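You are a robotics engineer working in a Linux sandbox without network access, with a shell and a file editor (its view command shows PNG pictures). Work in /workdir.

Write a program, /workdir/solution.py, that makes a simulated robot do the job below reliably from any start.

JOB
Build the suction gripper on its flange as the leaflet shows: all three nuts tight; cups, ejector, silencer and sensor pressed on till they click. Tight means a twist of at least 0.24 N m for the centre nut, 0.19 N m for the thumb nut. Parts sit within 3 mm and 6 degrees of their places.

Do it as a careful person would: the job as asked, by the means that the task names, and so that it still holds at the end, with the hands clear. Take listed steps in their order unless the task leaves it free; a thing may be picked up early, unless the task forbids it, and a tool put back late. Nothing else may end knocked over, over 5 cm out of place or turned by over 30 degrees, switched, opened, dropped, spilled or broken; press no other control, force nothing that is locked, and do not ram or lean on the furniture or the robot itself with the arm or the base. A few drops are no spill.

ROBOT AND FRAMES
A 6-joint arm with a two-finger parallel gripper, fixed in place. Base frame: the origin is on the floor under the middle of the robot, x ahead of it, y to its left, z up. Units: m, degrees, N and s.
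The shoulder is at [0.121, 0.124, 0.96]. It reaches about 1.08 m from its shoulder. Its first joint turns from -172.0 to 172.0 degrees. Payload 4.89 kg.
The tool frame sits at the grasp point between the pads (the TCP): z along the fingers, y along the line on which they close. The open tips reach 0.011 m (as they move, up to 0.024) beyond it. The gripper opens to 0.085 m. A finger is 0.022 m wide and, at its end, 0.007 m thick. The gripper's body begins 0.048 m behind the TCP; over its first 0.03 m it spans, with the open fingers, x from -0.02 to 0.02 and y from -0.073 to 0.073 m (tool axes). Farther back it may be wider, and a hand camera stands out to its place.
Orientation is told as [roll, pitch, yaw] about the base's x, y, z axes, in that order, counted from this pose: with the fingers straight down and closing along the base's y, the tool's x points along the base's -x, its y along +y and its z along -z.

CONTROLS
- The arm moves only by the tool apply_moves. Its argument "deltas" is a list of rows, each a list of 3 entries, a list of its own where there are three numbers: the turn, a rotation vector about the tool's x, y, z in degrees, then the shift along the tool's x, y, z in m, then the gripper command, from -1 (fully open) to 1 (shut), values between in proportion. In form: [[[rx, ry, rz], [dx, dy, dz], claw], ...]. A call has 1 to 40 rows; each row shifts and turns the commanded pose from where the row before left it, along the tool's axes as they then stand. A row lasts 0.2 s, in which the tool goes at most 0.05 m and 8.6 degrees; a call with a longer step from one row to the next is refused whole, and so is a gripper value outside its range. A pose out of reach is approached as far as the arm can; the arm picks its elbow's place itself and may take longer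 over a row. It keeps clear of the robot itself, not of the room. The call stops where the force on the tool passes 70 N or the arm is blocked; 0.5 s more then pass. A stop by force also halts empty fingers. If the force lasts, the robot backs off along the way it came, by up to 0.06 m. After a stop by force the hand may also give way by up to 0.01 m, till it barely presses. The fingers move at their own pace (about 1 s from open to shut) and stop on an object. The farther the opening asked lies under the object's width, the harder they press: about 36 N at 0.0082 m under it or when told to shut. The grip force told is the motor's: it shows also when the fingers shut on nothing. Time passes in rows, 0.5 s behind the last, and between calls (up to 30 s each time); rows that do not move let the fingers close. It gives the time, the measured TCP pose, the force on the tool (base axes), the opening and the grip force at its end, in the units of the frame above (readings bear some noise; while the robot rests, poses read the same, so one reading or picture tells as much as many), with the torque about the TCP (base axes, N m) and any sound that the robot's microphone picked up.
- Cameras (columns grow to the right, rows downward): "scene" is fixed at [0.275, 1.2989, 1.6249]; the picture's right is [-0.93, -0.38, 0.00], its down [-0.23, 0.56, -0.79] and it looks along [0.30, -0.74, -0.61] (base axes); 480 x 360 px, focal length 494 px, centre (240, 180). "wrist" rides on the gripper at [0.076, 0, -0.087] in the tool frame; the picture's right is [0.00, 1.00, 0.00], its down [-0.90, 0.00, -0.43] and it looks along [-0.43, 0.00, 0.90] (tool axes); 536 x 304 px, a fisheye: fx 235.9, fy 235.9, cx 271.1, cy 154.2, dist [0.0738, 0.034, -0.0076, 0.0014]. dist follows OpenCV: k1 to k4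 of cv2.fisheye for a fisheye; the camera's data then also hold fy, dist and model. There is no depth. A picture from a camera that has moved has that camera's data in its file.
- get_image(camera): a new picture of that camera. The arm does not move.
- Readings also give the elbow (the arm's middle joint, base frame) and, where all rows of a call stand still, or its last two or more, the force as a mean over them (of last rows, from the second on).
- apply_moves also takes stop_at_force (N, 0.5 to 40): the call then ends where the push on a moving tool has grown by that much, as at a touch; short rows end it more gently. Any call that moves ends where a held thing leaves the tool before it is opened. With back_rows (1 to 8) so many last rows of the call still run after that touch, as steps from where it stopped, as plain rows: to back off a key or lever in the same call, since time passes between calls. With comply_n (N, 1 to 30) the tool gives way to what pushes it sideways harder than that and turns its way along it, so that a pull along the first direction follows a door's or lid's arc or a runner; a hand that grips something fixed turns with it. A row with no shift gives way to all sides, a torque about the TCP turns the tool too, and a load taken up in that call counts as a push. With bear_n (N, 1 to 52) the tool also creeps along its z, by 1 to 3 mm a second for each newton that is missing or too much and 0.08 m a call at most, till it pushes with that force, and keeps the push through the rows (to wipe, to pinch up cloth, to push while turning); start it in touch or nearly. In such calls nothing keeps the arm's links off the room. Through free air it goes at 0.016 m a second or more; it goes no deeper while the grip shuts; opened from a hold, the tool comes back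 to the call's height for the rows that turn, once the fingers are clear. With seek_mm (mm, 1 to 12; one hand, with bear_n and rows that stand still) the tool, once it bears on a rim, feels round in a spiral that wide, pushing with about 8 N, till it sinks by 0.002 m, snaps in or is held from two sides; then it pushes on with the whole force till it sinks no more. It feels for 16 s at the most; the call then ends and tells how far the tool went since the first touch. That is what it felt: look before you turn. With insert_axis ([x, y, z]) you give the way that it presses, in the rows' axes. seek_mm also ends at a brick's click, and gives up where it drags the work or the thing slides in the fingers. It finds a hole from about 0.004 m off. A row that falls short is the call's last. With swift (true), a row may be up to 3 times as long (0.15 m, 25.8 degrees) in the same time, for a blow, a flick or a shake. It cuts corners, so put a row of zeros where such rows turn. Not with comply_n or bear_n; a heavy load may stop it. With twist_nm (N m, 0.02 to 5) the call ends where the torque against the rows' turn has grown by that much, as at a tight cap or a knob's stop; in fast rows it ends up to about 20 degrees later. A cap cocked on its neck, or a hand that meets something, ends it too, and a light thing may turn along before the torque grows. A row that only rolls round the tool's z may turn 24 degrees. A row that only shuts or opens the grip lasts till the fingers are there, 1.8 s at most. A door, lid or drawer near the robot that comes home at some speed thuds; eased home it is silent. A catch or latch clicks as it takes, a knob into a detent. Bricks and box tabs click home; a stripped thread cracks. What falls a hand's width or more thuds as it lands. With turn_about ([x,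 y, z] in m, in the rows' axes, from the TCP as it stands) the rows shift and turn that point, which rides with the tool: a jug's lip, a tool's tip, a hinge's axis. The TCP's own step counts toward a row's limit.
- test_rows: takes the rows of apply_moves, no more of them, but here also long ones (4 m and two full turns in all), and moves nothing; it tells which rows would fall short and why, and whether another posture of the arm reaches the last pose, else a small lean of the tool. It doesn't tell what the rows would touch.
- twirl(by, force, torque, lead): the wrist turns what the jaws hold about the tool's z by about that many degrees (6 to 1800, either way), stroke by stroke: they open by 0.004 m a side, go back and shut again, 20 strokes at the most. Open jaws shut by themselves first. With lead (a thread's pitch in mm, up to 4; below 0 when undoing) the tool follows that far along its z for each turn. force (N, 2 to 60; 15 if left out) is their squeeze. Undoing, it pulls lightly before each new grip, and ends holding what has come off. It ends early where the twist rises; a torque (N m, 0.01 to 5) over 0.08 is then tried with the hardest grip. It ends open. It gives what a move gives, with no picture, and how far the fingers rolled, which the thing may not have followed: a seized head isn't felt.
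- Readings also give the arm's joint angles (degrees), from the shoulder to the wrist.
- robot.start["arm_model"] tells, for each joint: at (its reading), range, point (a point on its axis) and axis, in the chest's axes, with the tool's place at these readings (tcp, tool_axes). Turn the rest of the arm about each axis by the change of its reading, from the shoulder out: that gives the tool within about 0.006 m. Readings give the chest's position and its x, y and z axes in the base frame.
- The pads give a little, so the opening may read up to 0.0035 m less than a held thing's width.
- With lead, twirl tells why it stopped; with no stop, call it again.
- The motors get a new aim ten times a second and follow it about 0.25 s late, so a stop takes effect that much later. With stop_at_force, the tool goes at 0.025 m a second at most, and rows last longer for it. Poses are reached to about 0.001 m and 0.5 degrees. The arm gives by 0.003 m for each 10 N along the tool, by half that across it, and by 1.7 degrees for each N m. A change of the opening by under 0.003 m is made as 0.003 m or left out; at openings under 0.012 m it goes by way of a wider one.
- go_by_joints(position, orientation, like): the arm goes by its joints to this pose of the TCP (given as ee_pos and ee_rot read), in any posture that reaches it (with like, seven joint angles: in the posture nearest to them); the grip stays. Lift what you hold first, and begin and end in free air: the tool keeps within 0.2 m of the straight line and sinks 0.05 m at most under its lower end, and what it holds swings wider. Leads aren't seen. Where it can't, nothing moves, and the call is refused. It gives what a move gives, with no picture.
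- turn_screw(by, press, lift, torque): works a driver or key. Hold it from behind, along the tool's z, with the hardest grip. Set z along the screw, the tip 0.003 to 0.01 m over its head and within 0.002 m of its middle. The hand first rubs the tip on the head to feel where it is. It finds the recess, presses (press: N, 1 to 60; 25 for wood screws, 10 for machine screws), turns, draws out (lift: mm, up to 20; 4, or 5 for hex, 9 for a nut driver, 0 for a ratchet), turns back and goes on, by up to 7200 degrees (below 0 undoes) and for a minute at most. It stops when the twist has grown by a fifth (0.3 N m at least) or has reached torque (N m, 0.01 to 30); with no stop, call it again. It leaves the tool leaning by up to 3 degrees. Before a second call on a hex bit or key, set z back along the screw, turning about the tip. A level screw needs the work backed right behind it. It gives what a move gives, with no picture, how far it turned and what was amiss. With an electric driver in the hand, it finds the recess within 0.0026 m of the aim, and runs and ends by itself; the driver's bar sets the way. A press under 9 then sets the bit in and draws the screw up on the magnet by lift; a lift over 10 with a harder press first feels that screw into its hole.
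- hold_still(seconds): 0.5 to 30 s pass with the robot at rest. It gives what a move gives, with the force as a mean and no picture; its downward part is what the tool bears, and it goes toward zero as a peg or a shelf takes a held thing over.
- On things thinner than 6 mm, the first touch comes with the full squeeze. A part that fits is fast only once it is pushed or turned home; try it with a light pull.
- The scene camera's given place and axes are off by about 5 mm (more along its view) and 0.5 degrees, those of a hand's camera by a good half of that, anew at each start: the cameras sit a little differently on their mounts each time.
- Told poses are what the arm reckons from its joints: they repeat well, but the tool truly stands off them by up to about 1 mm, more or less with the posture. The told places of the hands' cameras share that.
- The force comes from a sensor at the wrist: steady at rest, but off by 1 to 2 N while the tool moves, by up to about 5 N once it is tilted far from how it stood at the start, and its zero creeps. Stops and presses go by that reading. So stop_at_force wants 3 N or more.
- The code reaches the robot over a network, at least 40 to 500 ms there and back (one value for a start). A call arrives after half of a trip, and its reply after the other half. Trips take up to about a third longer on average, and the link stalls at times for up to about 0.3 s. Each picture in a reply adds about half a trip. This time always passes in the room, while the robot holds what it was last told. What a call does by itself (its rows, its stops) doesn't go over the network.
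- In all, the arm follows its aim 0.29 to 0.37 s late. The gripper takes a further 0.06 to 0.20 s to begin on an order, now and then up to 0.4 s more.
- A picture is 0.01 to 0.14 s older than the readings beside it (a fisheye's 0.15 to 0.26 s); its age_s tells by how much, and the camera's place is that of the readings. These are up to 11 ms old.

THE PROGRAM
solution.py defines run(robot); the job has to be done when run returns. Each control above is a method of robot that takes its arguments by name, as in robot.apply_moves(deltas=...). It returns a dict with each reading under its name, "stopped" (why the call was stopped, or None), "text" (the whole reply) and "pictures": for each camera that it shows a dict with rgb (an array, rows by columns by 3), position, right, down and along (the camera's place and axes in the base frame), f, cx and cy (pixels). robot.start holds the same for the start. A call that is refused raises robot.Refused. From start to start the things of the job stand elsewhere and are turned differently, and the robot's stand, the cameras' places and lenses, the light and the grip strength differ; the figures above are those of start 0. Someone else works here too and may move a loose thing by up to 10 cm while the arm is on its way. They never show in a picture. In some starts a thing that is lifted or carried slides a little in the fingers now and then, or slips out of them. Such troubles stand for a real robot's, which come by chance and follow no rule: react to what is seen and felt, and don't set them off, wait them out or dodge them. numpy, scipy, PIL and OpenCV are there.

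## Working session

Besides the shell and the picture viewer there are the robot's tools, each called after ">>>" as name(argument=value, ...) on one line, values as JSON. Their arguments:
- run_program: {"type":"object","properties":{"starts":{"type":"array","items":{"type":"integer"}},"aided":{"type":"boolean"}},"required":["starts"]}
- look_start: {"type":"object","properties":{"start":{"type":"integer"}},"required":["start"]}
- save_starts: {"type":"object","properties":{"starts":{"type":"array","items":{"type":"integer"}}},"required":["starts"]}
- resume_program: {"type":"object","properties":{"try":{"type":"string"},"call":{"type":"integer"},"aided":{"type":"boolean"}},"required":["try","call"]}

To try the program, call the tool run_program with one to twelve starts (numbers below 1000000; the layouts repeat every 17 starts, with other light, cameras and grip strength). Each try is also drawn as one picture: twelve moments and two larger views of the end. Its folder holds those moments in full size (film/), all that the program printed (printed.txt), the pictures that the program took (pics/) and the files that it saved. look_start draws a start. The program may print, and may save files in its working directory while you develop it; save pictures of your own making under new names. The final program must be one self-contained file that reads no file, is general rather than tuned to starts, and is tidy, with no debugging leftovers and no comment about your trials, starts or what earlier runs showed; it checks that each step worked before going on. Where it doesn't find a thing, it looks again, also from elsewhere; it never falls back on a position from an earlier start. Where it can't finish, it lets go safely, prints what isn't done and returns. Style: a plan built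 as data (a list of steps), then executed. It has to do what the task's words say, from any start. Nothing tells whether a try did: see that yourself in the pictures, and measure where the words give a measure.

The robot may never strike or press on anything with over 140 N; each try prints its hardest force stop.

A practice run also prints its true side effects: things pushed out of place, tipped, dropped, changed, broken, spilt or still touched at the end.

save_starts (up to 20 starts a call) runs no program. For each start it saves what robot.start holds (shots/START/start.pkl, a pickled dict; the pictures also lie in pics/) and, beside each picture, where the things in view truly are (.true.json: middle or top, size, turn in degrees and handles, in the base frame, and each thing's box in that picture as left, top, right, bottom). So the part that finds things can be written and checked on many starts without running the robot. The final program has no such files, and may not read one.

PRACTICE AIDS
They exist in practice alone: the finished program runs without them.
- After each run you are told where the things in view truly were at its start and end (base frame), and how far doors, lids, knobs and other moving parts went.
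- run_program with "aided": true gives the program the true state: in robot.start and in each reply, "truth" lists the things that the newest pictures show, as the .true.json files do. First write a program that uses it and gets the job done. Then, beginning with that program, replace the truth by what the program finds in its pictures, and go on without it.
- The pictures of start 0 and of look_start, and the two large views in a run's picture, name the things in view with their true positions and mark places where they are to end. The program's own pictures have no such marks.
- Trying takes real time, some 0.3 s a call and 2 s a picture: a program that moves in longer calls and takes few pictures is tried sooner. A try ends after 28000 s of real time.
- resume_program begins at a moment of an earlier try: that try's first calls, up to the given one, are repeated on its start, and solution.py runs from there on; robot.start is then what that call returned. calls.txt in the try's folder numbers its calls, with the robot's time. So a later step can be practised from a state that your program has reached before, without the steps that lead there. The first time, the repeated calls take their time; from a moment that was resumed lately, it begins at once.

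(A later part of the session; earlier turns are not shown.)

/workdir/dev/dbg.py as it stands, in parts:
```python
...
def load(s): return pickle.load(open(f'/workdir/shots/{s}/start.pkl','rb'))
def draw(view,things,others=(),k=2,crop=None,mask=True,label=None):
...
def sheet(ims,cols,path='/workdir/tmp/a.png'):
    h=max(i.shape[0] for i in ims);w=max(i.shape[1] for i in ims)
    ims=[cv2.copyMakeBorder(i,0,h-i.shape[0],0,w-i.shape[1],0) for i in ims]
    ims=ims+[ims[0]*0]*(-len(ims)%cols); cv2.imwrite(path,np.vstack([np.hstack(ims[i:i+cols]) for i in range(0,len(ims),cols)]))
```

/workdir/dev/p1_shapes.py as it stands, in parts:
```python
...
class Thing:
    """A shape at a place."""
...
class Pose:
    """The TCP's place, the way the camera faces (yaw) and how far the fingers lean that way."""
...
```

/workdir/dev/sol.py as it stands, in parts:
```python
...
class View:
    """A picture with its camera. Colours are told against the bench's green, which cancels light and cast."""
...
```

```bash
cd /workdir; ls; ls dev runs; wc -l dev/p*.py dev/collect.py; cat dev/p1_shapes.py
```

```text
dev
pics
runs
shots
solution.py
start0
tmp
dev:
c7.npy
collect.py
dbg.py
m1.py
m2.py
m3.py
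m4.py
meas.py
p1_shapes.py
p2_vision.py
p4_hand.py
sol.py
t1.py

runs:
002_start1
003_start0
004_start7
005_start0
005_start4
005_start5
006_start10
006_start11
006_start12
006_start13
006_start15
006_start4
006_start6
006_start9
  358 dev/p1_shapes.py
  229 dev/p2_vision.py
   79 dev/p4_hand.py
   40 dev/collect.py
  706 total
"""Builds the suction gripper on its flange, step by step as the leaflet shows.

Lengths are in millimetres, angles in degrees and forces in newtons; they are
converted where the robot is spoken to. Places are in the robot's base frame.
"""
from dataclasses import dataclass, field, replace
from itertools import product

import cv2
import numpy as np
from scipy import ndimage
from scipy.spatial.transform import Rotation

X, Y, Z = np.eye(3)
FINGERS_DOWN = np.diag([-1.0, 1.0, -1.0])


class Trouble(Exception):
    """An attempt went wrong; the step may be tried again."""


class GiveUp(Exception):
    """The job cannot be finished."""


# ---------------------------------------------------------------- geometry

def turn(axis, degrees=1.0):
    return Rotation.from_rotvec(np.asarray(axis, float) * degrees, degrees=True).as_matrix()


def unit(v):
    return v / np.maximum(np.linalg.norm(v, axis=-1, keepdims=True), 1e-9)


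def bearing(v):
    return float(np.degrees(np.arctan2(v[1], v[0])))


def wrap(degrees, period=360.0):
    return (degrees + period / 2) % period - period / 2


def apart(a, b):
    """Distance seen from above."""
    return np.linalg.norm((np.asarray(a) - b)[..., :2], axis=-1)


def spread(low, high, step, least=1):
    """Evenly spaced values strictly between two ends."""
    n = max(least, round((high - low) / step))
    return low + (np.arange(n) + 0.5) * (high - low) / n


def spokes(radius, step, least):
    a = spread(0, 2 * np.pi, step / max(radius, 0.1), least)
    return np.stack([np.cos(a), np.sin(a), 0 * a], 1)


def circle(centre, radius):
    out = spokes(radius, 2.5, 14)
    return centre + radius * out, np.cross(Z, out)


def segment(a, b):
    length = np.linalg.norm(b - a)
    s = spread(0.6, length - 0.6, 2.5 + length / 50)
    return a + np.outer(s, unit(b - a)), np.tile(unit(b - a), (len(s), 1))


def joined(pieces):
    return tuple(np.concatenate(column) for column in zip(*pieces))


# ------------------------------------------------------------------ shapes

class Round:
    """An upright cylinder or cone."""

    def __init__(self, paint, z0, z1, r0, r1=None, x=0.0, y=0.0):
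        self.paint, self.z0, self.z1, self.r0 = paint, z0, z1, r0
        self.r1 = r0 if r1 is None else r1
        self.axis = np.array([x, y, 0.0])

    def radius(self, z):
        return self.r0 + (self.r1 - self.r0) * (z - self.z0) / (self.z1 - self.z0)

    def depth(self, p):
        z = p[..., 2]
        return np.minimum(np.minimum(z - self.z0, self.z1 - z), self.radius(z) - apart(p, self.axis))

    def edges(self, eye):
        low, high = self.axis + self.z0 * Z, self.axis + self.z1 * Z
        out = [circle(low, self.r0), circle(high, self.r1)]
        ratio = self.radius(eye[2]) / apart(eye, self.axis)
        if abs(ratio) < 1:
            for side in (-1, 1):
                way = turn(Z, bearing(eye - self.axis) + side * np.degrees(np.arccos(ratio))) @ X
                out.append(segment(low + self.r0 * way, high + self.r1 * way))
        return out

    def skin(self, step):
        out = []
        slope = (self.r1 - self.r0) / (self.z1 - self.z0)
        for z in spread(self.z0, self.z1, step):
            way = spokes(self.radius(z), step, 8)
            out.append((self.axis + z * Z + self.radius(z) * way, unit(way - slope * Z)))
        for z, full, up in ((self.z0, self.r0, -Z), (self.z1, self.r1, Z)):
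            for r in spread(0, full, step):
                way = spokes(r, step, 3)
                out.append((self.axis + z * Z + r * way, np.tile(up, (len(way), 1))))
        return joined(out)


class Block:
    """A box along the axes of its part."""

    def __init__(self, paint, xs, ys, zs):
        self.paint = paint
        self.low, self.high = np.sort(np.array([xs, ys, zs], float), axis=1).T

    def depth(self, p):
        return np.minimum(p - self.low, self.high - p).min(-1)

    def distance(self, p):
        beyond = np.maximum(self.low - p, p - self.high)
        return np.linalg.norm(np.maximum(beyond, 0), axis=-1) + np.minimum(beyond.max(-1), 0)

    def edges(self, eye):
        out = []
        for ends in product((False, True), repeat=3):
            corner = np.where(ends, self.high, self.low)
            for k in np.flatnonzero(~np.array(ends)):
                out.append(segment(corner, np.where(np.arange(3) == k, self.high, corner)))
        return out

    def skin(self, step):
        out = []
        for k, (level, sign) in product(range(3), ((self.low, -1), (self.high, 1))):
            ticks = [[level[k]] if j == k else spread(self.low[j], self.high[j], step) for j in range(3)]
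            points = np.array(list(product(*ticks)))
            out.append((points, np.tile(sign * np.eye(3)[k], (len(points), 1))))
        return joined(out)


class Shape:
    """Solids, and holes (x, y, z, radius) in their faces; the origin is the middle of the foot."""

    def __init__(self, solids, holes=(), step=3.0):
        self.solids, self.holes = solids, holes
        skins = [solid.skin(step) for solid in solids]
        points, normals = joined(skins)
        paints = np.concatenate([[s.paint] * len(p) for s, (p, _) in zip(solids, skins)])
        bare = self.depth(points + 0.5 * normals) < 0
        for x, y, z, r in holes:
            bare &= np.linalg.norm(points - (x, y, z), axis=1) > r + 1
        self.points, self.normals, self.paints = points[bare], normals[bare], paints[bare]
        self.height = self.points[:, 2].max()
        self.middle = (self.points.min(0) + self.points.max(0)) / 2
        self.radius = np.linalg.norm(self.points - self.middle, axis=1).max() + step / 2

    def depth(self, p):
        return np.max([solid.depth(p) for solid in self.solids], axis=0)

    def edges(self, eye):
        lines = [line for solid in self.solids for line in solid.edges(eye)]
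        return joined(lines + [circle(np.array(hole[:3], float), hole[3]) for hole in self.holes])


SIDES = (-1, 1)
PIN_X, SOCKET_X, GROOVE_X, POST_Y = 22.0, 60.0, 105.0, 50.0
BLOCK_TOP, STUD_TOP = 44.0, 74.0
BEAM_THICK, GROOVE_FLOOR, BEAM_STUD_TOP, NIPPLE_TOP = 16.0, 11.0, 34.0, 26.0
ARM_THICK, POST_TOP = 12.0, 45.0

SHAPES = {
    "flange": Shape(
        [Block("grey", (-55, 55), (-55, 55), (0, 14)),
         Block("grey", (-33.8, 33.8), (-25.4, 25.4), (14, BLOCK_TOP)),
         Round("steel", BLOCK_TOP, STUD_TOP, 3.8)],
        [(42 * i, 42 * j, 14, 4.3) for i, j in product(SIDES, SIDES)]
        + [(PIN_X * i, 0, BLOCK_TOP, 4.4) for i in SIDES], step=4.0),
    "nest": Shape(
        [Block("grey", *[(55.5 * i, 70 * i), (25 * j, 70 * j)][::order], (0, 10))
         for i, j, order in product(SIDES, SIDES, SIDES)], step=4.0),
    "leaflet": Shape([Block("grey", (-212, 212), (0, 2), (0, 303))], step=10.0),
    "pin": Shape([Round("steel", 0.3, 27.5, 3.9)], step=2.0),
    "beam": Shape(
        [Block("orange", (-93.3, 93.3), (-18, 18), (0, BEAM_THICK))]
        + [Block("orange", (93.3 * i, 116.7 * i), (-18, 18), (0, GROOVE_FLOOR)) for i in SIDES]
        + [Block("orange", (116.7 * i, 125 * i), (-18, 18), (0, BEAM_THICK)) for i in SIDES]
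        + [Round("steel", GROOVE_FLOOR, BEAM_STUD_TOP - 0.5, 2.9, x=GROOVE_X * i) for i in SIDES]
        + [Round("brass", BEAM_THICK, NIPPLE_TOP - 0.5, 4.0, x=SOCKET_X)],
        [(0, 0, BEAM_THICK, 4.55), (-SOCKET_X, 0, BEAM_THICK, 5.2)]
        + [(PIN_X * i, 0, BEAM_THICK, 4.25) for i in SIDES], step=4.0),
    "centre nut": Shape([Round("black", 0, 5, 9), Round("black", 5, 22, 18.1)], [(0, 0, 22, 4.35)]),
    "cross arm": Shape(
        [Block("metal", (-11, 11), (-61.5, 61.5), (0, ARM_THICK))]
        + [Round("brass", ARM_THICK, POST_TOP - 0.5, 3.4, y=POST_Y * i) for i in SIDES],
        [(0, 0, ARM_THICK, 3.65)]),
    "thumb nut": Shape([Round("metal", 0, 4, 7), Round("metal", 4, 16, 12.5)], [(0, 0, 16, 3.2)]),
    "sleeve": Shape([Round("metal", 0, 23.6, 8)], [(0, 0, 23.6, 3.65), (0, 0, 0, 3.65)]),
    "cup": Shape([Round("blue", 0, 11.5, 9.3), Round("blue", 11.5, 16.5, 9.3, 11.8),
                  Round("blue", 18, 25, 9, 14.85)]),
    "sensor": Shape([Round("steel", 0, 12, 4.9), Round("steel", 12, 38, 7.9), Round("yellow", 38, 49.7, 7.9)]),
    "ejector": Shape([Block("green", (-16, 16), (-13.8, 13.8), (0, 25.7)), Round("metal", 25.7, 34, 8.8)],
                     [(0, 0, 34, 5.1)]),
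    "silencer": Shape([Round("brown", 0, 7, 4.4), Round("brown", 7, 24.6, 9, 6.8)]),
}


@dataclass(eq=False)
class Thing:
    """A shape at a place."""
    kind: str
    origin: np.ndarray
    axes: np.ndarray = field(default_factory=lambda: np.eye(3))
    fixed: bool = False

    @property
    def shape(self):
        return SHAPES[self.kind]

    @property
    def middle(self):
        return self.world(self.shape.middle)

    @property
    def yaw(self):
        return bearing(self.axes[:, 0])

    @property
    def upright(self):
        return self.axes[2, 2] > 0.9

    @property
    def points(self):
        return self.world(self.shape.points)

    def world(self, p):
        return np.asarray(p, float) @ self.axes.T + self.origin

    def local(self, p):
        return (p - self.origin) @ self.axes

    def moved(self, shift, spin=(0, 0, 0), pivot=None):
        rotation = turn(spin)
        pivot = self.middle if pivot is None else pivot
        return replace(self, origin=pivot + rotation @ (self.origin - pivot) + shift, axes=rotation @ self.axes)

    def hides(self, points, eye):
        """Which of the points lie in or behind this thing, seen from the eye."""
        rays = unit(eye - points)
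        along = ((self.middle - points) * rays).sum(1)
        aside = np.linalg.norm(points + along[:, None] * rays - self.middle, axis=1)
        near = (aside < self.shape.radius) & (along > -self.shape.radius)
        hidden = np.zeros(len(points), bool)
        if near.any():
            first = np.maximum(along[near] - self.shape.radius, 0)
            steps = np.r_[0.5, np.arange(1.2, min(2 * self.shape.radius, 190), 1.2 + self.shape.radius / 60)]
            probes = points[near, None] + (first[:, None] + steps)[..., None] * rays[near, None]
            hidden[near] = (self.shape.depth(self.local(probes)) > 0.03).any(1)
        return hidden


# -------------------------------------------------------------- the gripper

FULL_OPENING = 85.0
CAMERA_AT = np.array([76.0, 0.0, -87.0])


def tip_reach(opening):
    """How far the finger tips stand beyond the TCP; they swing on a parallel linkage."""
    return float(np.sqrt(57.1 ** 2 - (opening / 2 - 4.9) ** 2) - 32.8)


def finger_blocks(opening):
    """Both fingers with their links, in the tool frame."""
    half, tip = opening / 2, tip_reach(opening)
    pieces = ((11, 7, 0), (11, 12, 8), (20, 17, 32), (14, 33, 39), (20, max(31, 58 - half), 62))
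    return [Block("black", (-x, x), (side * half, side * (half + out)), (-70, tip - back))
            for side, (x, out, back) in product(SIDES, pieces)]


HAND_BLOCKS = [Block("black", (-20, 20), (-64, 64), (-100, -48)),
               Block("black", (-57, 40), (-45, 45), (-290, -70)),
               Block("black", (40, 104), (-18, 18), (-125, -76))]


@dataclass(frozen=True, eq=False)
class Pose:
    """The TCP's place, the way the camera faces (yaw) and how far the fingers lean that way."""
    at: np.ndarray
    yaw: float
    lean: float = 0.0

    @property
    def axes(self):
        return turn(Z, self.yaw) @ turn(Y, -self.lean) @ FINGERS_DOWN

    def shifted(self, by):
        return replace(self, at=self.at + by)

    def backed(self, by):
        return self.shifted(-by * self.axes[:, 2])

    def world(self, p):
        return np.asarray(p, float) @ self.axes.T + self.at

    def local(self, p):
        return (p - self.at) @ self.axes


class Reach:
    """Closed-form kinematics of the arm, with the link lengths read from its model."""

    def __init__(self, start):
        model = start["arm_model"]
        points = 1e3 * (np.array(model["point"]) + start["chest position"])
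        side = np.array(model["axis"][1])
        flat = points - np.outer((points - points[0]) @ side, side)
        self.base = points[0]
        self.offsets = (points - points[0]) @ side
        self.upper, self.fore = (np.linalg.norm(flat[a] - flat[b]) for a, b in ((3, 1), (4, 3)))
        to_tcp = 1e3 * (np.array(model["tcp"]) - model["point"][5])
        self.wrist, self.hand = abs(to_tcp @ model["axis"][5]), abs(to_tcp @ model["axis"][6])

    def posture(self, pose, spare=12.0):
        """The last joint's angle and the corners of the arm from the elbow on; None out of reach."""
        tool = pose.axes
        top = pose.at - self.hand * tool[:, 2]
        radius = apart(top, self.base)
        if radius < self.offsets[6] + 90:
            return None
        first = bearing(top - self.base) - np.degrees(np.arcsin(self.offsets[6] / radius))
        ahead, side, _ = turn(Z, first).T
        outward = unit(np.cross(tool[:, 2], side))
        knuckle = top - self.wrist * outward
        r, h = (knuckle - self.base) @ ahead, knuckle[2] - self.base[2]
        span = np.hypot(r, h)
        if not 190 < span < self.upper + self.fore - spare:
            return None
        rise = np.arctan2(h, r) + np.arccos((span ** 2 + self.upper ** 2 - self.fore ** 2) / (2 * span * self.upper))
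        elbow = self.base + self.upper * (np.cos(rise) * ahead + np.sin(rise) * Z) + self.offsets[3] * side
        last = bearing((-outward @ tool[:, 0], outward @ tool[:, 1]))
        last += 360 * round((first - pose.yaw - last) / 360)
        if abs(last) > 165:
            return None
        return last, np.array([elbow, knuckle + (self.offsets[4] - self.offsets[5]) * side, knuckle, top])

    def facing(self, point):
        """The yaw at which the last joint is mid-range over this point."""
        return bearing(point - self.base) - np.degrees(np.arcsin(min(1, self.offsets[6] / apart(point, self.base))))

    def unwound(self, pose):
        """The same pose with its yaw on the turn that the last joint can make."""
        middle = self.facing(pose.at)
        return replace(pose, yaw=middle + wrap(pose.yaw - middle))
```

```bash
cd /workdir; cat dev/p2_vision.py dev/p4_hand.py dev/collect.py dev/dbg.py
```

```text
# ---------------------------------------------------------------- pictures

def sample(image, uv):
    """Bilinear look-up at any array of pixel places."""
    flat = uv.reshape(-1, 2).astype(np.float32)
    padded = np.resize(flat, (-(-len(flat) // 1024), 1024, 2))
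    values = cv2.remap(image, padded, None, cv2.INTER_LINEAR, borderMode=cv2.BORDER_REPLICATE)
    return values.reshape((-1,) + image.shape[2:])[:len(flat)].reshape(uv.shape[:-1] + image.shape[2:])


def ramp(value, low, high):
    return np.clip((value - low) / (high - low), 0, 1)


class View:
    """A picture with its camera. Colours are told against the bench's green, which cancels light and cast."""

    def __init__(self, picture, mount=None, tool=None, opening=None):
        self.picture = picture
        self.mount = np.zeros(6) if mount is None else mount
        self.told_eye = 1e3 * np.array(picture["position"], float)
        self.told_axes = Rotation.from_matrix(
            np.array([picture["right"], picture["down"], picture["along"]], float).T).as_matrix()
        self.tool = tool
        rgb = cv2.GaussianBlur(np.asarray(picture["rgb"], np.float32), (0, 0), 0.7)
        logs = np.log(rgb + 6)
        colour = np.dstack([logs[..., 0] - logs[..., 1], logs[..., 2] - logs[..., 1], logs[..., 1]])
        bench = self.bench_colour(colour)
        self.colour = colour - bench
        opponent = np.array([[0.4, 0.45, 0.15], [1.1, -1.1, 0], [0, -0.9, 0.9]], np.float32)
        self.signal = rgb @ opponent.T / np.exp(bench[2])
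        gx, gy = (cv2.Sobel(self.signal, -1, *order, scale=0.125) for order in ((1, 0), (0, 1)))
        self.grain = np.dstack([(gx * gx).sum(2), (gx * gy).sum(2), (gy * gy).sum(2)])
        self.open = np.zeros(rgb.shape[:2], np.float32)
        self.open[3:-3, 3:-3] = 1
        if tool is not None:
            self.mask_hand(opening)

    @staticmethod
    def bench_colour(colour):
        red, blue, level = colour.reshape(-1, 3).T
        greenish = (red > -0.3) & (red < -0.035) & (blue > -0.3) & (blue < -0.02) & (level > 4.3)
        if greenish.sum() < 500:
            return np.array([-0.13, -0.11, 5.2], np.float32)
        counts, reds, blues = np.histogram2d(red[greenish], blue[greenish], 30, [[-0.3, 0], [-0.3, 0]])
        i, j = np.unravel_index(ndimage.gaussian_filter(counts, 1).argmax(), counts.shape)
        greenish &= np.hypot(red - reds[i] - 0.005, blue - blues[j] - 0.005) < 0.04
        return np.median(colour.reshape(-1, 3)[greenish], axis=0)

    def mask_hand(self, opening):
        for block in finger_blocks(opening) + HAND_BLOCKS[:1]:
            outline = self.project(self.tool.world(joined(block.edges(None))[0]))
            cv2.fillConvexPoly(self.open, cv2.convexHull(outline.round().astype(np.int32)), 0)
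        self.open = cv2.erode(self.open, np.ones((5, 5), np.uint8))
        rows, columns = np.indices(self.open.shape)
        self.open[np.hypot(columns - self.picture["cx"], rows - self.picture["cy"]) > 1.14 * self.picture["f"]] = 0

    def camera(self, mount=None):
        mount = self.mount if mount is None else mount
        return self.told_eye + self.told_axes @ mount[:3], self.told_axes @ turn(mount[3:])

    @property
    def eye(self):
        return self.camera()[0]

    def project(self, points, mount=None):
        eye, axes = self.camera(mount)
        q, lens = (points - eye) @ axes, self.picture
        if lens.get("model") == "fisheye":
            off = np.hypot(q[..., 0], q[..., 1]) + 1e-9
            angle = np.arctan2(off, q[..., 2])
            scale = angle * np.polyval([*lens["dist"][::-1], 1], angle ** 2) / off
        else:
            scale = 1 / np.maximum(q[..., 2], 1e-3)
        return q[..., :2] * scale[..., None] * (lens["f"], lens.get("fy", lens["f"])) + (lens["cx"], lens["cy"])

    def shows(self, uv):
        return sample(self.open, uv) > 0.99

    def unhidden(self, points, things):
        seen = self.shows(self.project(points))
        for thing in things:
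            if seen.any():
                seen[seen] = ~thing.hides(points[seen], self.eye)
        return seen

    def outline(self, thing, others=()):
        """The thing's edges that can be seen: points in space and their normals in the picture."""
        points, tangents = thing.shape.edges(thing.local(self.eye))
        points, tangents = thing.world(points), tangents @ thing.axes.T
        seen = self.unhidden(points, [thing, *others])
        along = unit(self.project(points[seen] + 0.2 * tangents[seen]) - self.project(points[seen]))
        return points[seen], along[:, ::-1] * (1, -1)

    def edge_strength(self, uv, normals):
        """From 0 to 1: how plainly an edge with that normal passes there."""
        xx, xy, yy = np.moveaxis(sample(self.grain, uv), -1, 0)
        across = np.maximum(xx * normals[..., 0] ** 2 + 2 * xy * normals.prod(-1) + yy * normals[..., 1] ** 2, 0)
        lead = np.maximum(np.sqrt(across) - np.sqrt(np.maximum(xx + yy - across, 0)), 0)
        return lead / (lead + 0.03)

    def nearest_edges(self, uv, normals, reach):
        """Where the picture's edges cross the normals, and how much each crossing counts."""
        offsets = np.arange(-reach - 1, reach + 1.01, 0.25)
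        rays = uv[:, None] + offsets[:, None] * normals[:, None]
        along = 0.8 * normals[:, None, ::-1] * (1, -1)
        profile = sum(sample(self.signal, rays + k * along) for k in (-1, 0, 1)) / 3
        slope = ndimage.gaussian_filter1d(np.linalg.norm(profile[:, 4:] - profile[:, :-4], axis=-1), 1.5, axis=1)
        offsets, inner = offsets[3:-3], slope[:, 1:-1]
        peaks = (inner >= slope[:, :-2]) & (inner > slope[:, 2:])
        merit = peaks * np.sqrt(inner) * np.exp(-0.5 * (offsets / reach) ** 2)
        rows, best = np.arange(len(uv)), merit.argmax(1)
        before, peak, after = (slope[rows, best + k] for k in range(3))
        fine = np.clip(0.5 * (before - after) / np.minimum(before - 2 * peak + after, -1e-9), -1, 1)
        weights = peaks[rows, best] * ramp(peak, 0.015, 0.09)
        return uv + (offsets[best] + 0.25 * fine)[:, None] * normals, weights


# ------------------------------------------------------------------ fitting

def slides(*ways):
    """Freedoms of a fit: (shift, spin, how far it may be off)."""
    return [(way, np.zeros(3), doubt) for way, doubt in ways]


def spins(*ways):
    return [(np.zeros(3), way, doubt) for way, doubt in ways]


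ON_BENCH = slides((X, 10), (Y, 10)) + spins((Z, 10))
MOUNT_DOUBT = np.array([3, 3, 3, 0.3, 0.3, 0.3])


def align(thing, views, others, span, step, yaws=(0,)):
    """The best of all shifts and turns on a grid, by the edges that the views show."""
    ticks = np.arange(-span, span + 0.01, step)
    shifts = np.array(list(product(ticks, ticks, [0.0])))
    best, best_score = thing, -1.0
    for yaw in yaws:
        turned = thing.moved(0, yaw * Z)
        total, count = 0.0, 10
        for view in views:
            points, normals = view.outline(turned, others)
            keep = slice(None, None, 1 + len(points) // 200)
            if len(points):
                total += view.edge_strength(view.project(points[keep] + shifts[:, None]), normals[keep]).sum(1)
                count += len(points[keep])
        if np.max(total) / count > best_score:
            best, best_score = turned.moved(shifts[np.argmax(total)]), np.max(total) / count
    return best


def refine(thing, views, others, freedoms, reaches=(3, 2, 1.5, 1.5), mount=None, pivot=None):
    """Least-squares fit of the thing's edges to the views; a given camera mount is fitted too, in place."""
    shifts, turns, doubts = (np.array(column, float) for column in zip(*freedoms))
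    n = len(freedoms)
    start, state = thing, np.zeros(n) if mount is None else np.r_[np.zeros(n), mount]
    doubts = doubts if mount is None else np.r_[doubts, MOUNT_DOUBT]

    def placed(x):
        return start.moved(x[:n] @ shifts, x[:n] @ turns, pivot)

    for reach in reaches:
        thing, matches = placed(state), []
        for view in views:
            points, normals = view.outline(thing, others)
            if len(points):
                matches.append((view, thing.local(points), normals,
                                *view.nearest_edges(view.project(points), normals, reach)))
        if not matches:
            break

        def misfit(x):
            at = placed(x)
            return np.concatenate([((view.project(at.world(points), None if mount is None else x[n:]) - found)
                                    * normals).sum(1) for view, points, normals, found, _ in matches])

        errors, trust = misfit(state), np.concatenate([match[4] for match in matches])
        slopes = np.stack([(misfit(state + 0.01 * e) - errors) / 0.01 for e in np.eye(len(state))], 1)
        change = np.zeros(len(state))
        for _ in range(4):
            weights = trust / (1 + ((errors + slopes @ change) / (0.3 * reach)) ** 2)
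            change = -np.linalg.solve(slopes.T * weights @ slopes + np.diag(doubts ** -2.0),
                                      slopes.T @ (weights * errors) + state / doubts ** 2)
        state = state + change
        if mount is not None:
            mount[:] = state[n:]
    return placed(state)


def edge_support(thing, views, others=()):
    """The share of the thing's edges that the views show right where they should be."""
    hits, count = 0.0, 5
    for view in views:
        points, normals = view.outline(thing, others)
        if len(points):
            uv = view.project(points)
            found, weights = view.nearest_edges(uv, normals, 2)
            hits += (np.sqrt(weights) * ramp(np.linalg.norm(found - uv, axis=1), 1.4, 0.6)).sum()
            count += len(points)
    return hits / count


def ground_grid(centre, axes, half_x, half_y, step):
    xs, ys = np.meshgrid(np.arange(-half_x, half_x + 1, step), np.arange(-half_y, half_y + 1, step), indexing="ij")
    return centre + np.stack([xs, ys, 0 * xs], -1) @ axes.T


def flange_guesses(view, grid, step):
    """Places on the grid that look like a dark grey square amid bare bench, best first."""
    uv = view.project(grid)
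    red, blue, level = np.moveaxis(sample(view.colour, uv), -1, 0)
    seen = view.shows(uv)
    grey = seen & (abs(red - 0.14) < 0.09) & (abs(blue - 0.13) < 0.09) & (level < 0.1) & (level > -1.6)
    bench = seen & (np.hypot(red, blue) < 0.06)
    orange = seen & (red > 0.6) & (blue < -0.2)

    def share(mask, size):
        return ndimage.uniform_filter(mask.astype(np.float32), round(size / step) | 1, mode="constant")

    def ring(mask):
        return share(mask, 300) * 300 ** 2 - share(mask, 200) * 200 ** 2

    score = share(share(grey, 100), 30) * (ring(bench) / np.maximum(ring(seen), 2e4)) ** 0.5
    score *= 1 + ramp(share(orange, 560) * 560 ** 2, 1000, 5000)
    peaks = (score == ndimage.maximum_filter(score, round(160 / step))) & (score > 0.25)
    return grid[peaks][np.argsort(-score[peaks])]


# ------------------------------------------------------------------ the hand

class Hand:
    """Speaks to the robot, and keeps track of the pose that it was last told."""

    def __init__(self, robot):
        self.robot = robot
        self.reach = Reach(robot.start)
        self.mount = np.zeros(6)
        self.claw = -1.0
        self.read(robot.start)
        self.aim_at, self.aim_axes = self.at, self.axes

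    def read(self, reply):
        self.reply = reply
        self.at = 1e3 * np.array(reply["ee_pos"], float)
        self.axes = Rotation.from_euler("xyz", reply["ee_rot"], degrees=True).as_matrix() @ FINGERS_DOWN
        self.opening = 1e3 * reply["gripper_width"]
        self.force = np.array(reply["ft_force"], float)
        joints = reply["joint angles"]
        rough = joints[0] - joints[-1]
        yaw = rough + wrap(bearing(self.axes[:, 1]) - 90 - rough)
        ahead = turn(Z, yaw) @ X
        self.pose = Pose(self.at, yaw, bearing((-self.axes[2, 2], self.axes[:, 2] @ ahead)))

    def call(self, control, free=False, **arguments):
        """Runs a control. After a free move the aim is only nudged toward the reading, which scatters round it."""
        reply = getattr(self.robot, control)(**arguments)
        self.read(reply)
        trusted = free and not reply["stopped"] and np.linalg.norm(self.at - self.aim_at) < 1.5
        gain = 0.5 if trusted else 1.0
        self.aim_at = self.aim_at + gain * (self.at - self.aim_at)
        slip = Rotation.from_matrix(self.axes @ self.aim_axes.T).as_rotvec(degrees=True)
        self.aim_axes = turn(slip, 0.6 * gain if free else gain) @ self.aim_axes
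        return reply

    def row_to(self, pose):
        spin = Rotation.from_matrix(self.aim_axes.T @ pose.axes).as_rotvec(degrees=True)
        shift = (pose.at - self.aim_at) @ self.aim_axes
        self.aim_at, self.aim_axes = pose.at, pose.axes
        return [spin.tolist(), (shift / 1e3).tolist(), self.claw]

    def rest_row(self):
        return [[0.0] * 3, [0.0] * 3, self.claw]

    @staticmethod
    def between(a, b, step):
        n = int(np.ceil(max(np.linalg.norm(b.at - a.at) / step,
                            np.hypot(b.yaw - a.yaw, b.lean - a.lean) / 7.5, 0.5)))
        return [Pose(a.at + s * (b.at - a.at), a.yaw + s * (b.yaw - a.yaw), a.lean + s * (b.lean - a.lean))
                for s in np.arange(1, n + 1) / n]

    def move(self, *path, step=45.0, **options):
        """Goes through the poses in straight lines; tells whether it came through unstopped."""
        rows = []
        for a, b in zip((self.pose,) + path, path):
            rows += [self.rest_row()] * bool(rows) + [self.row_to(pose) for pose in self.between(a, b, step)]
        for first in range(0, len(rows), 40):
            last = first + 40 >= len(rows)
            reply = (self.call("apply_moves", free=True, deltas=rows[first:], **options) if last
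                     else self.robot.apply_moves(deltas=rows[first:first + 40], **options))
            if reply["stopped"]:
                self.read(reply)
                self.aim_at, self.aim_axes = self.at, self.axes
                return False
        return True

    def ask_opening(self, opening):
        self.claw = float(np.clip(1 - 2 * opening / FULL_OPENING, -1, 1))

    def set_opening(self, opening):
        self.ask_opening(opening)
        self.call("apply_moves", free=True, deltas=[self.rest_row()])

    def view(self):
        picture = self.robot.get_image(camera="wrist")["pictures"]["wrist"]
        return View(picture, self.mount, self.pose, self.opening)


BENCH_HEIGHT = 740.0
def viewpoint(reach, target, distance, yaw, lean=0.0, slant=20.0):
    for more in range(0, 45, 5):
        for way in (yaw, reach.facing(target)):
            pose = Pose(np.zeros(3), way, lean + more)
            sight = pose.axes @ turn(Y, -slant) @ Z
            pose = reach.unwound(pose.shifted(target - distance * sight - pose.world(CAMERA_AT)))
            if reach.posture(pose):
                return pose
def run(robot):
    import pickle,time
    hand=Hand(robot); reach=hand.reach; log=[]
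    def shot(name):
        v=hand.view(); log.append((name,v.picture,hand.pose.at,hand.pose.yaw,hand.pose.lean,hand.opening)); return v
    def go(p):
        ok=hand.move(p)
        if not ok or np.linalg.norm(hand.at-p.at)>3: print('go',p.at.round(1),round(p.yaw,1),p.lean,(hand.at-p.at).round(1),round(hand.pose.yaw-p.yaw,1),round(hand.pose.lean-p.lean,1),ok,hand.reply['time_s'])
    g=flange_guesses(View(robot.start['pictures']['scene']),ground_grid(np.array([400,0,760.]),np.eye(3),800,1200,5),5)[0]
    go(viewpoint(reach,g+10*Z,230,reach.facing(g))); v=shot('cal')
    g=flange_guesses(v,ground_grid(g+10*Z,np.eye(3),150,150,3),3)[0]
    f=Thing('flange',np.r_[g[:2],740.]); f=align(f,[v],[],18,1.5,np.arange(0,180,4)); f=refine(f,[v],[],ON_BENCH+slides((Z,5)))
    if f.axes[:,1]@(f.origin-reach.base)<0: f=f.moved(0,180*Z)
    
    vs=[v]
    for d in (-90,90):
        go(viewpoint(reach,f.world([0,0,40]),170,f.yaw+90+d,0,15)); vs.append(shot('cal'))
    p=reach.unwound(Pose(f.world([0,0,STUD_TOP])+(tip_reach(0)+16)*Z,f.yaw+90))
    hand.move(hand.pose.shifted(20*Z)); hand.set_opening(0)
    hand.move(p); hand.move(p.shifted(-32*Z),step=2,stop_at_force=4)
    z=hand.at[2]-tip_reach(0)-STUD_TOP
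    hand.move(p); hand.ask_opening(85)
    go(viewpoint(reach,f.world([0,0,40]),170,f.yaw+90,0,15)); vs.append(shot('cal'))
    f.origin[2]=z
    f=refine(f,vs,[],ON_BENCH,(8,6,4,3,2,1.5,1.5),mount=hand.mount);print('CAL',f.origin.round(2),round(f.yaw,2),hand.mount.round(2),np.round([edge_support(f,[v]) for v in vs],2))
    for b,As in ((-110,(-400,-200,0,200,400)),(140,(400,200,0,-200,-400))):
        for a in As:
            go(viewpoint(reach,f.world([a,b,0]),290,f.yaw+90,5)); shot('survey')
    pickle.dump(dict(log=log,mount=hand.mount,origin=f.origin,axes=f.axes),open('survey.pkl','wb'))
import sys,pickle,glob,json,time,os
sys.path.insert(0,'/workdir/dev')
src=''.join(open(f).read() for f in sorted(glob.glob('/workdir/dev/p[0-9]_*.py')))
open('/workdir/dev/sol.py','w').write(src)
from sol import *
def load(s): return pickle.load(open(f'/workdir/shots/{s}/start.pkl','rb'))
def draw(view,things,others=(),k=2,crop=None,mask=True,label=None):
    im=np.array(view.picture['rgb'])[...,::-1].copy()
    if mask: im[view.open<1]=im[view.open<1]*.7+np.array([50,0,0])
    x0=y0=0
    if crop is not None:
        c,h=crop; x0,y0=int(c[0]-h),int(c[1]-h); im=cv2.getRectSubPix(im,(2*h,2*h),(x0+h-.5,y0+h-.5))
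    im=cv2.resize(im,None,fx=k,fy=k,interpolation=cv2.INTER_CUBIC)
    for t in things:
        P,n=view.outline(t,[o for o in others if o is not t])
        for p in view.project(P): cv2.circle(im,(int(round((p[0]-x0+.5)*k-.5)),int(round((p[1]-y0+.5)*k-.5))),1 if k>2.5 else 0,(0,0,255) if t.kind!='beam' else (255,255,0),-1)
    if label: cv2.putText(im,label,(3,14),0,.45,(0,255,255),1)
    return im
def sheet(ims,cols,path='/workdir/tmp/a.png'):
    h=max(i.shape[0] for i in ims);w=max(i.shape[1] for i in ims)
    ims=[cv2.copyMakeBorder(i,0,h-i.shape[0],0,w-i.shape[1],0) for i in ims]
    ims=ims+[ims[0]*0]*(-len(ims)%cols); cv2.imwrite(path,np.vstack([np.hstack(ims[i:i+cols]) for i in range(0,len(ims),cols)]))
```

```bash
cd /workdir; cat > dev/t2.py <<'E'
from dbg import *
def survey(s):
    d=pickle.load(open(glob.glob(f'/workdir/runs/*_start{s}/survey.pkl')[-1] if 0 else sorted(glob.glob(f'/workdir/runs/*_start{s}/survey.pkl'))[-1],'rb'))
    return d
def views(d,name,mount=None):
    m=d['mount'] if mount is None else mount
    return [View(p,m,Pose(at,yaw,lean),op) for n,p,at,yaw,lean,op in d['log'] if n==name]
if __name__=='__main__':
    d=survey(int(sys.argv[1])); vs=views(d,'survey')
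    f=Thing('flange',d['origin'],d['axes'])
    sheet([draw(v,[f],k=1) for v in vs],3)
E
cd dev; python t2.py 0; cat ../shots/0/pics/*scene*.true.json | head -c 3500
```

```text
{"time_s": 0.0, "things": [{"name": "dowel pin", "centre": [0.7, 0.181, 0.754], "size": [0.008, 0.008, 0.028], "yaw": 147.0, "tilt": 0, "foot_top_z": [0.74, 0.768]}, {"name": "dowel pin", "centre": [0.865, -0.019, 0.754], "size": [0.008, 0.008, 0.028], "yaw": 108.0, "tilt": 0, "foot_top_z": [0.74, 0.768]}, {"name": "gripper beam", "centre": [0.83, 0.388, 0.757], "size": [0.25, 0.036, 0.034], "yaw": -71.0, "tilt": 0, "foot_top_z": [0.74, 0.774], "box": [159, 168, 187, 233]}, {"name": "cross arm", "centre": [0.794, 0.658, 0.762], "size": [0.022, 0.124, 0.045], "yaw": -95.0, "tilt": 0, "foot_top_z": [0.74, 0.785], "box": [109, 252, 158, 286]}, {"name": "spacer sleeve", "centre": [0.636, 0.681, 0.752], "size": [0.016, 0.016, 0.024], "yaw": -73.0, "tilt": 0, "foot_top_z": [0.74, 0.764], "box": [186, 292, 194, 305]}, {"name": "spacer sleeve", "centre": [0.705, 0.558, 0.752], "size": [0.016, 0.016, 0.024], "yaw": 95.0, "tilt": 0, "foot_top_z": [0.74, 0.764], "box": [183, 246, 190, 258]}, {"name": "cross arm", "centre": [0.609, 0.462, 0.762], "size": [0.022, 0.124, 0.045], "yaw": 13.0, "tilt": 0, "foot_top_z": [0.74, 0.785], "box": [230, 213, 247, 258]}, {"name": "spacer sleeve", "centre": [0.52, 0.364, 0.752], "size": [0.016, 0.016, 0.024], "yaw": -28.0, "tilt": 0, "foot_top_z": [0.74, 0.764], "box": [281, 215, 288, 226]}, {"name": "spacer sleeve", "centre": [0.945, 0.51, 0.752], "size": [0.016, 0.016, 0.024], "yaw": -142.0, "tilt": 0, "foot_top_z": [0.74, 0.764], "box": [109, 209, 117, 220]}, {"name": "centre nut", "centre": [0.531, 0.548, 0.751], "size": [0.036, 0.036, 0.022], "yaw": -157.0, "tilt":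 0, "foot_top_z": [0.74, 0.762], "box": [248, 261, 264, 277]}, {"name": "thumb nut", "centre": [0.686, 0.459, 0.748], "size": [0.025, 0.025, 0.016], "yaw": -33.0, "tilt": 0, "foot_top_z": [0.74, 0.756], "box": [206, 223, 216, 233]}, {"name": "suction cup", "centre": [0.674, -0.073, 0.753], "size": [0.03, 0.03, 0.025], "yaw": 176.0, "tilt": 0, "foot_top_z": [0.74, 0.765], "box": [276, 121, 285, 132]}, {"name": "suction cup", "centre": [0.638, 0.0, 0.753], "size": [0.03, 0.03, 0.025], "yaw": 65.0, "tilt": 0, "foot_top_z": [0.74, 0.765], "box": [280, 134, 289, 145]}, {"name": "thumb nut", "centre": [0.805, 0.553, 0.748], "size": [0.025, 0.025, 0.016], "yaw": -9.0, "tilt": 0, "foot_top_z": [0.74, 0.756], "box": [146, 235, 157, 245]}, {"name": "suction cup", "centre": [0.592, 0.357, 0.753], "size": [0.03, 0.03, 0.025], "yaw": -13.0, "tilt": 0, "foot_top_z": [0.74, 0.765], "box": [254, 205, 265, 218]}, {"name": "suction cup", "centre": [0.558, 0.303, 0.753], "size": [0.03, 0.03, 0.025], "yaw": -173.0, "tilt": 0, "foot_top_z": [0.74, 0.765], "box": [273, 196, 284, 209]}]}
```

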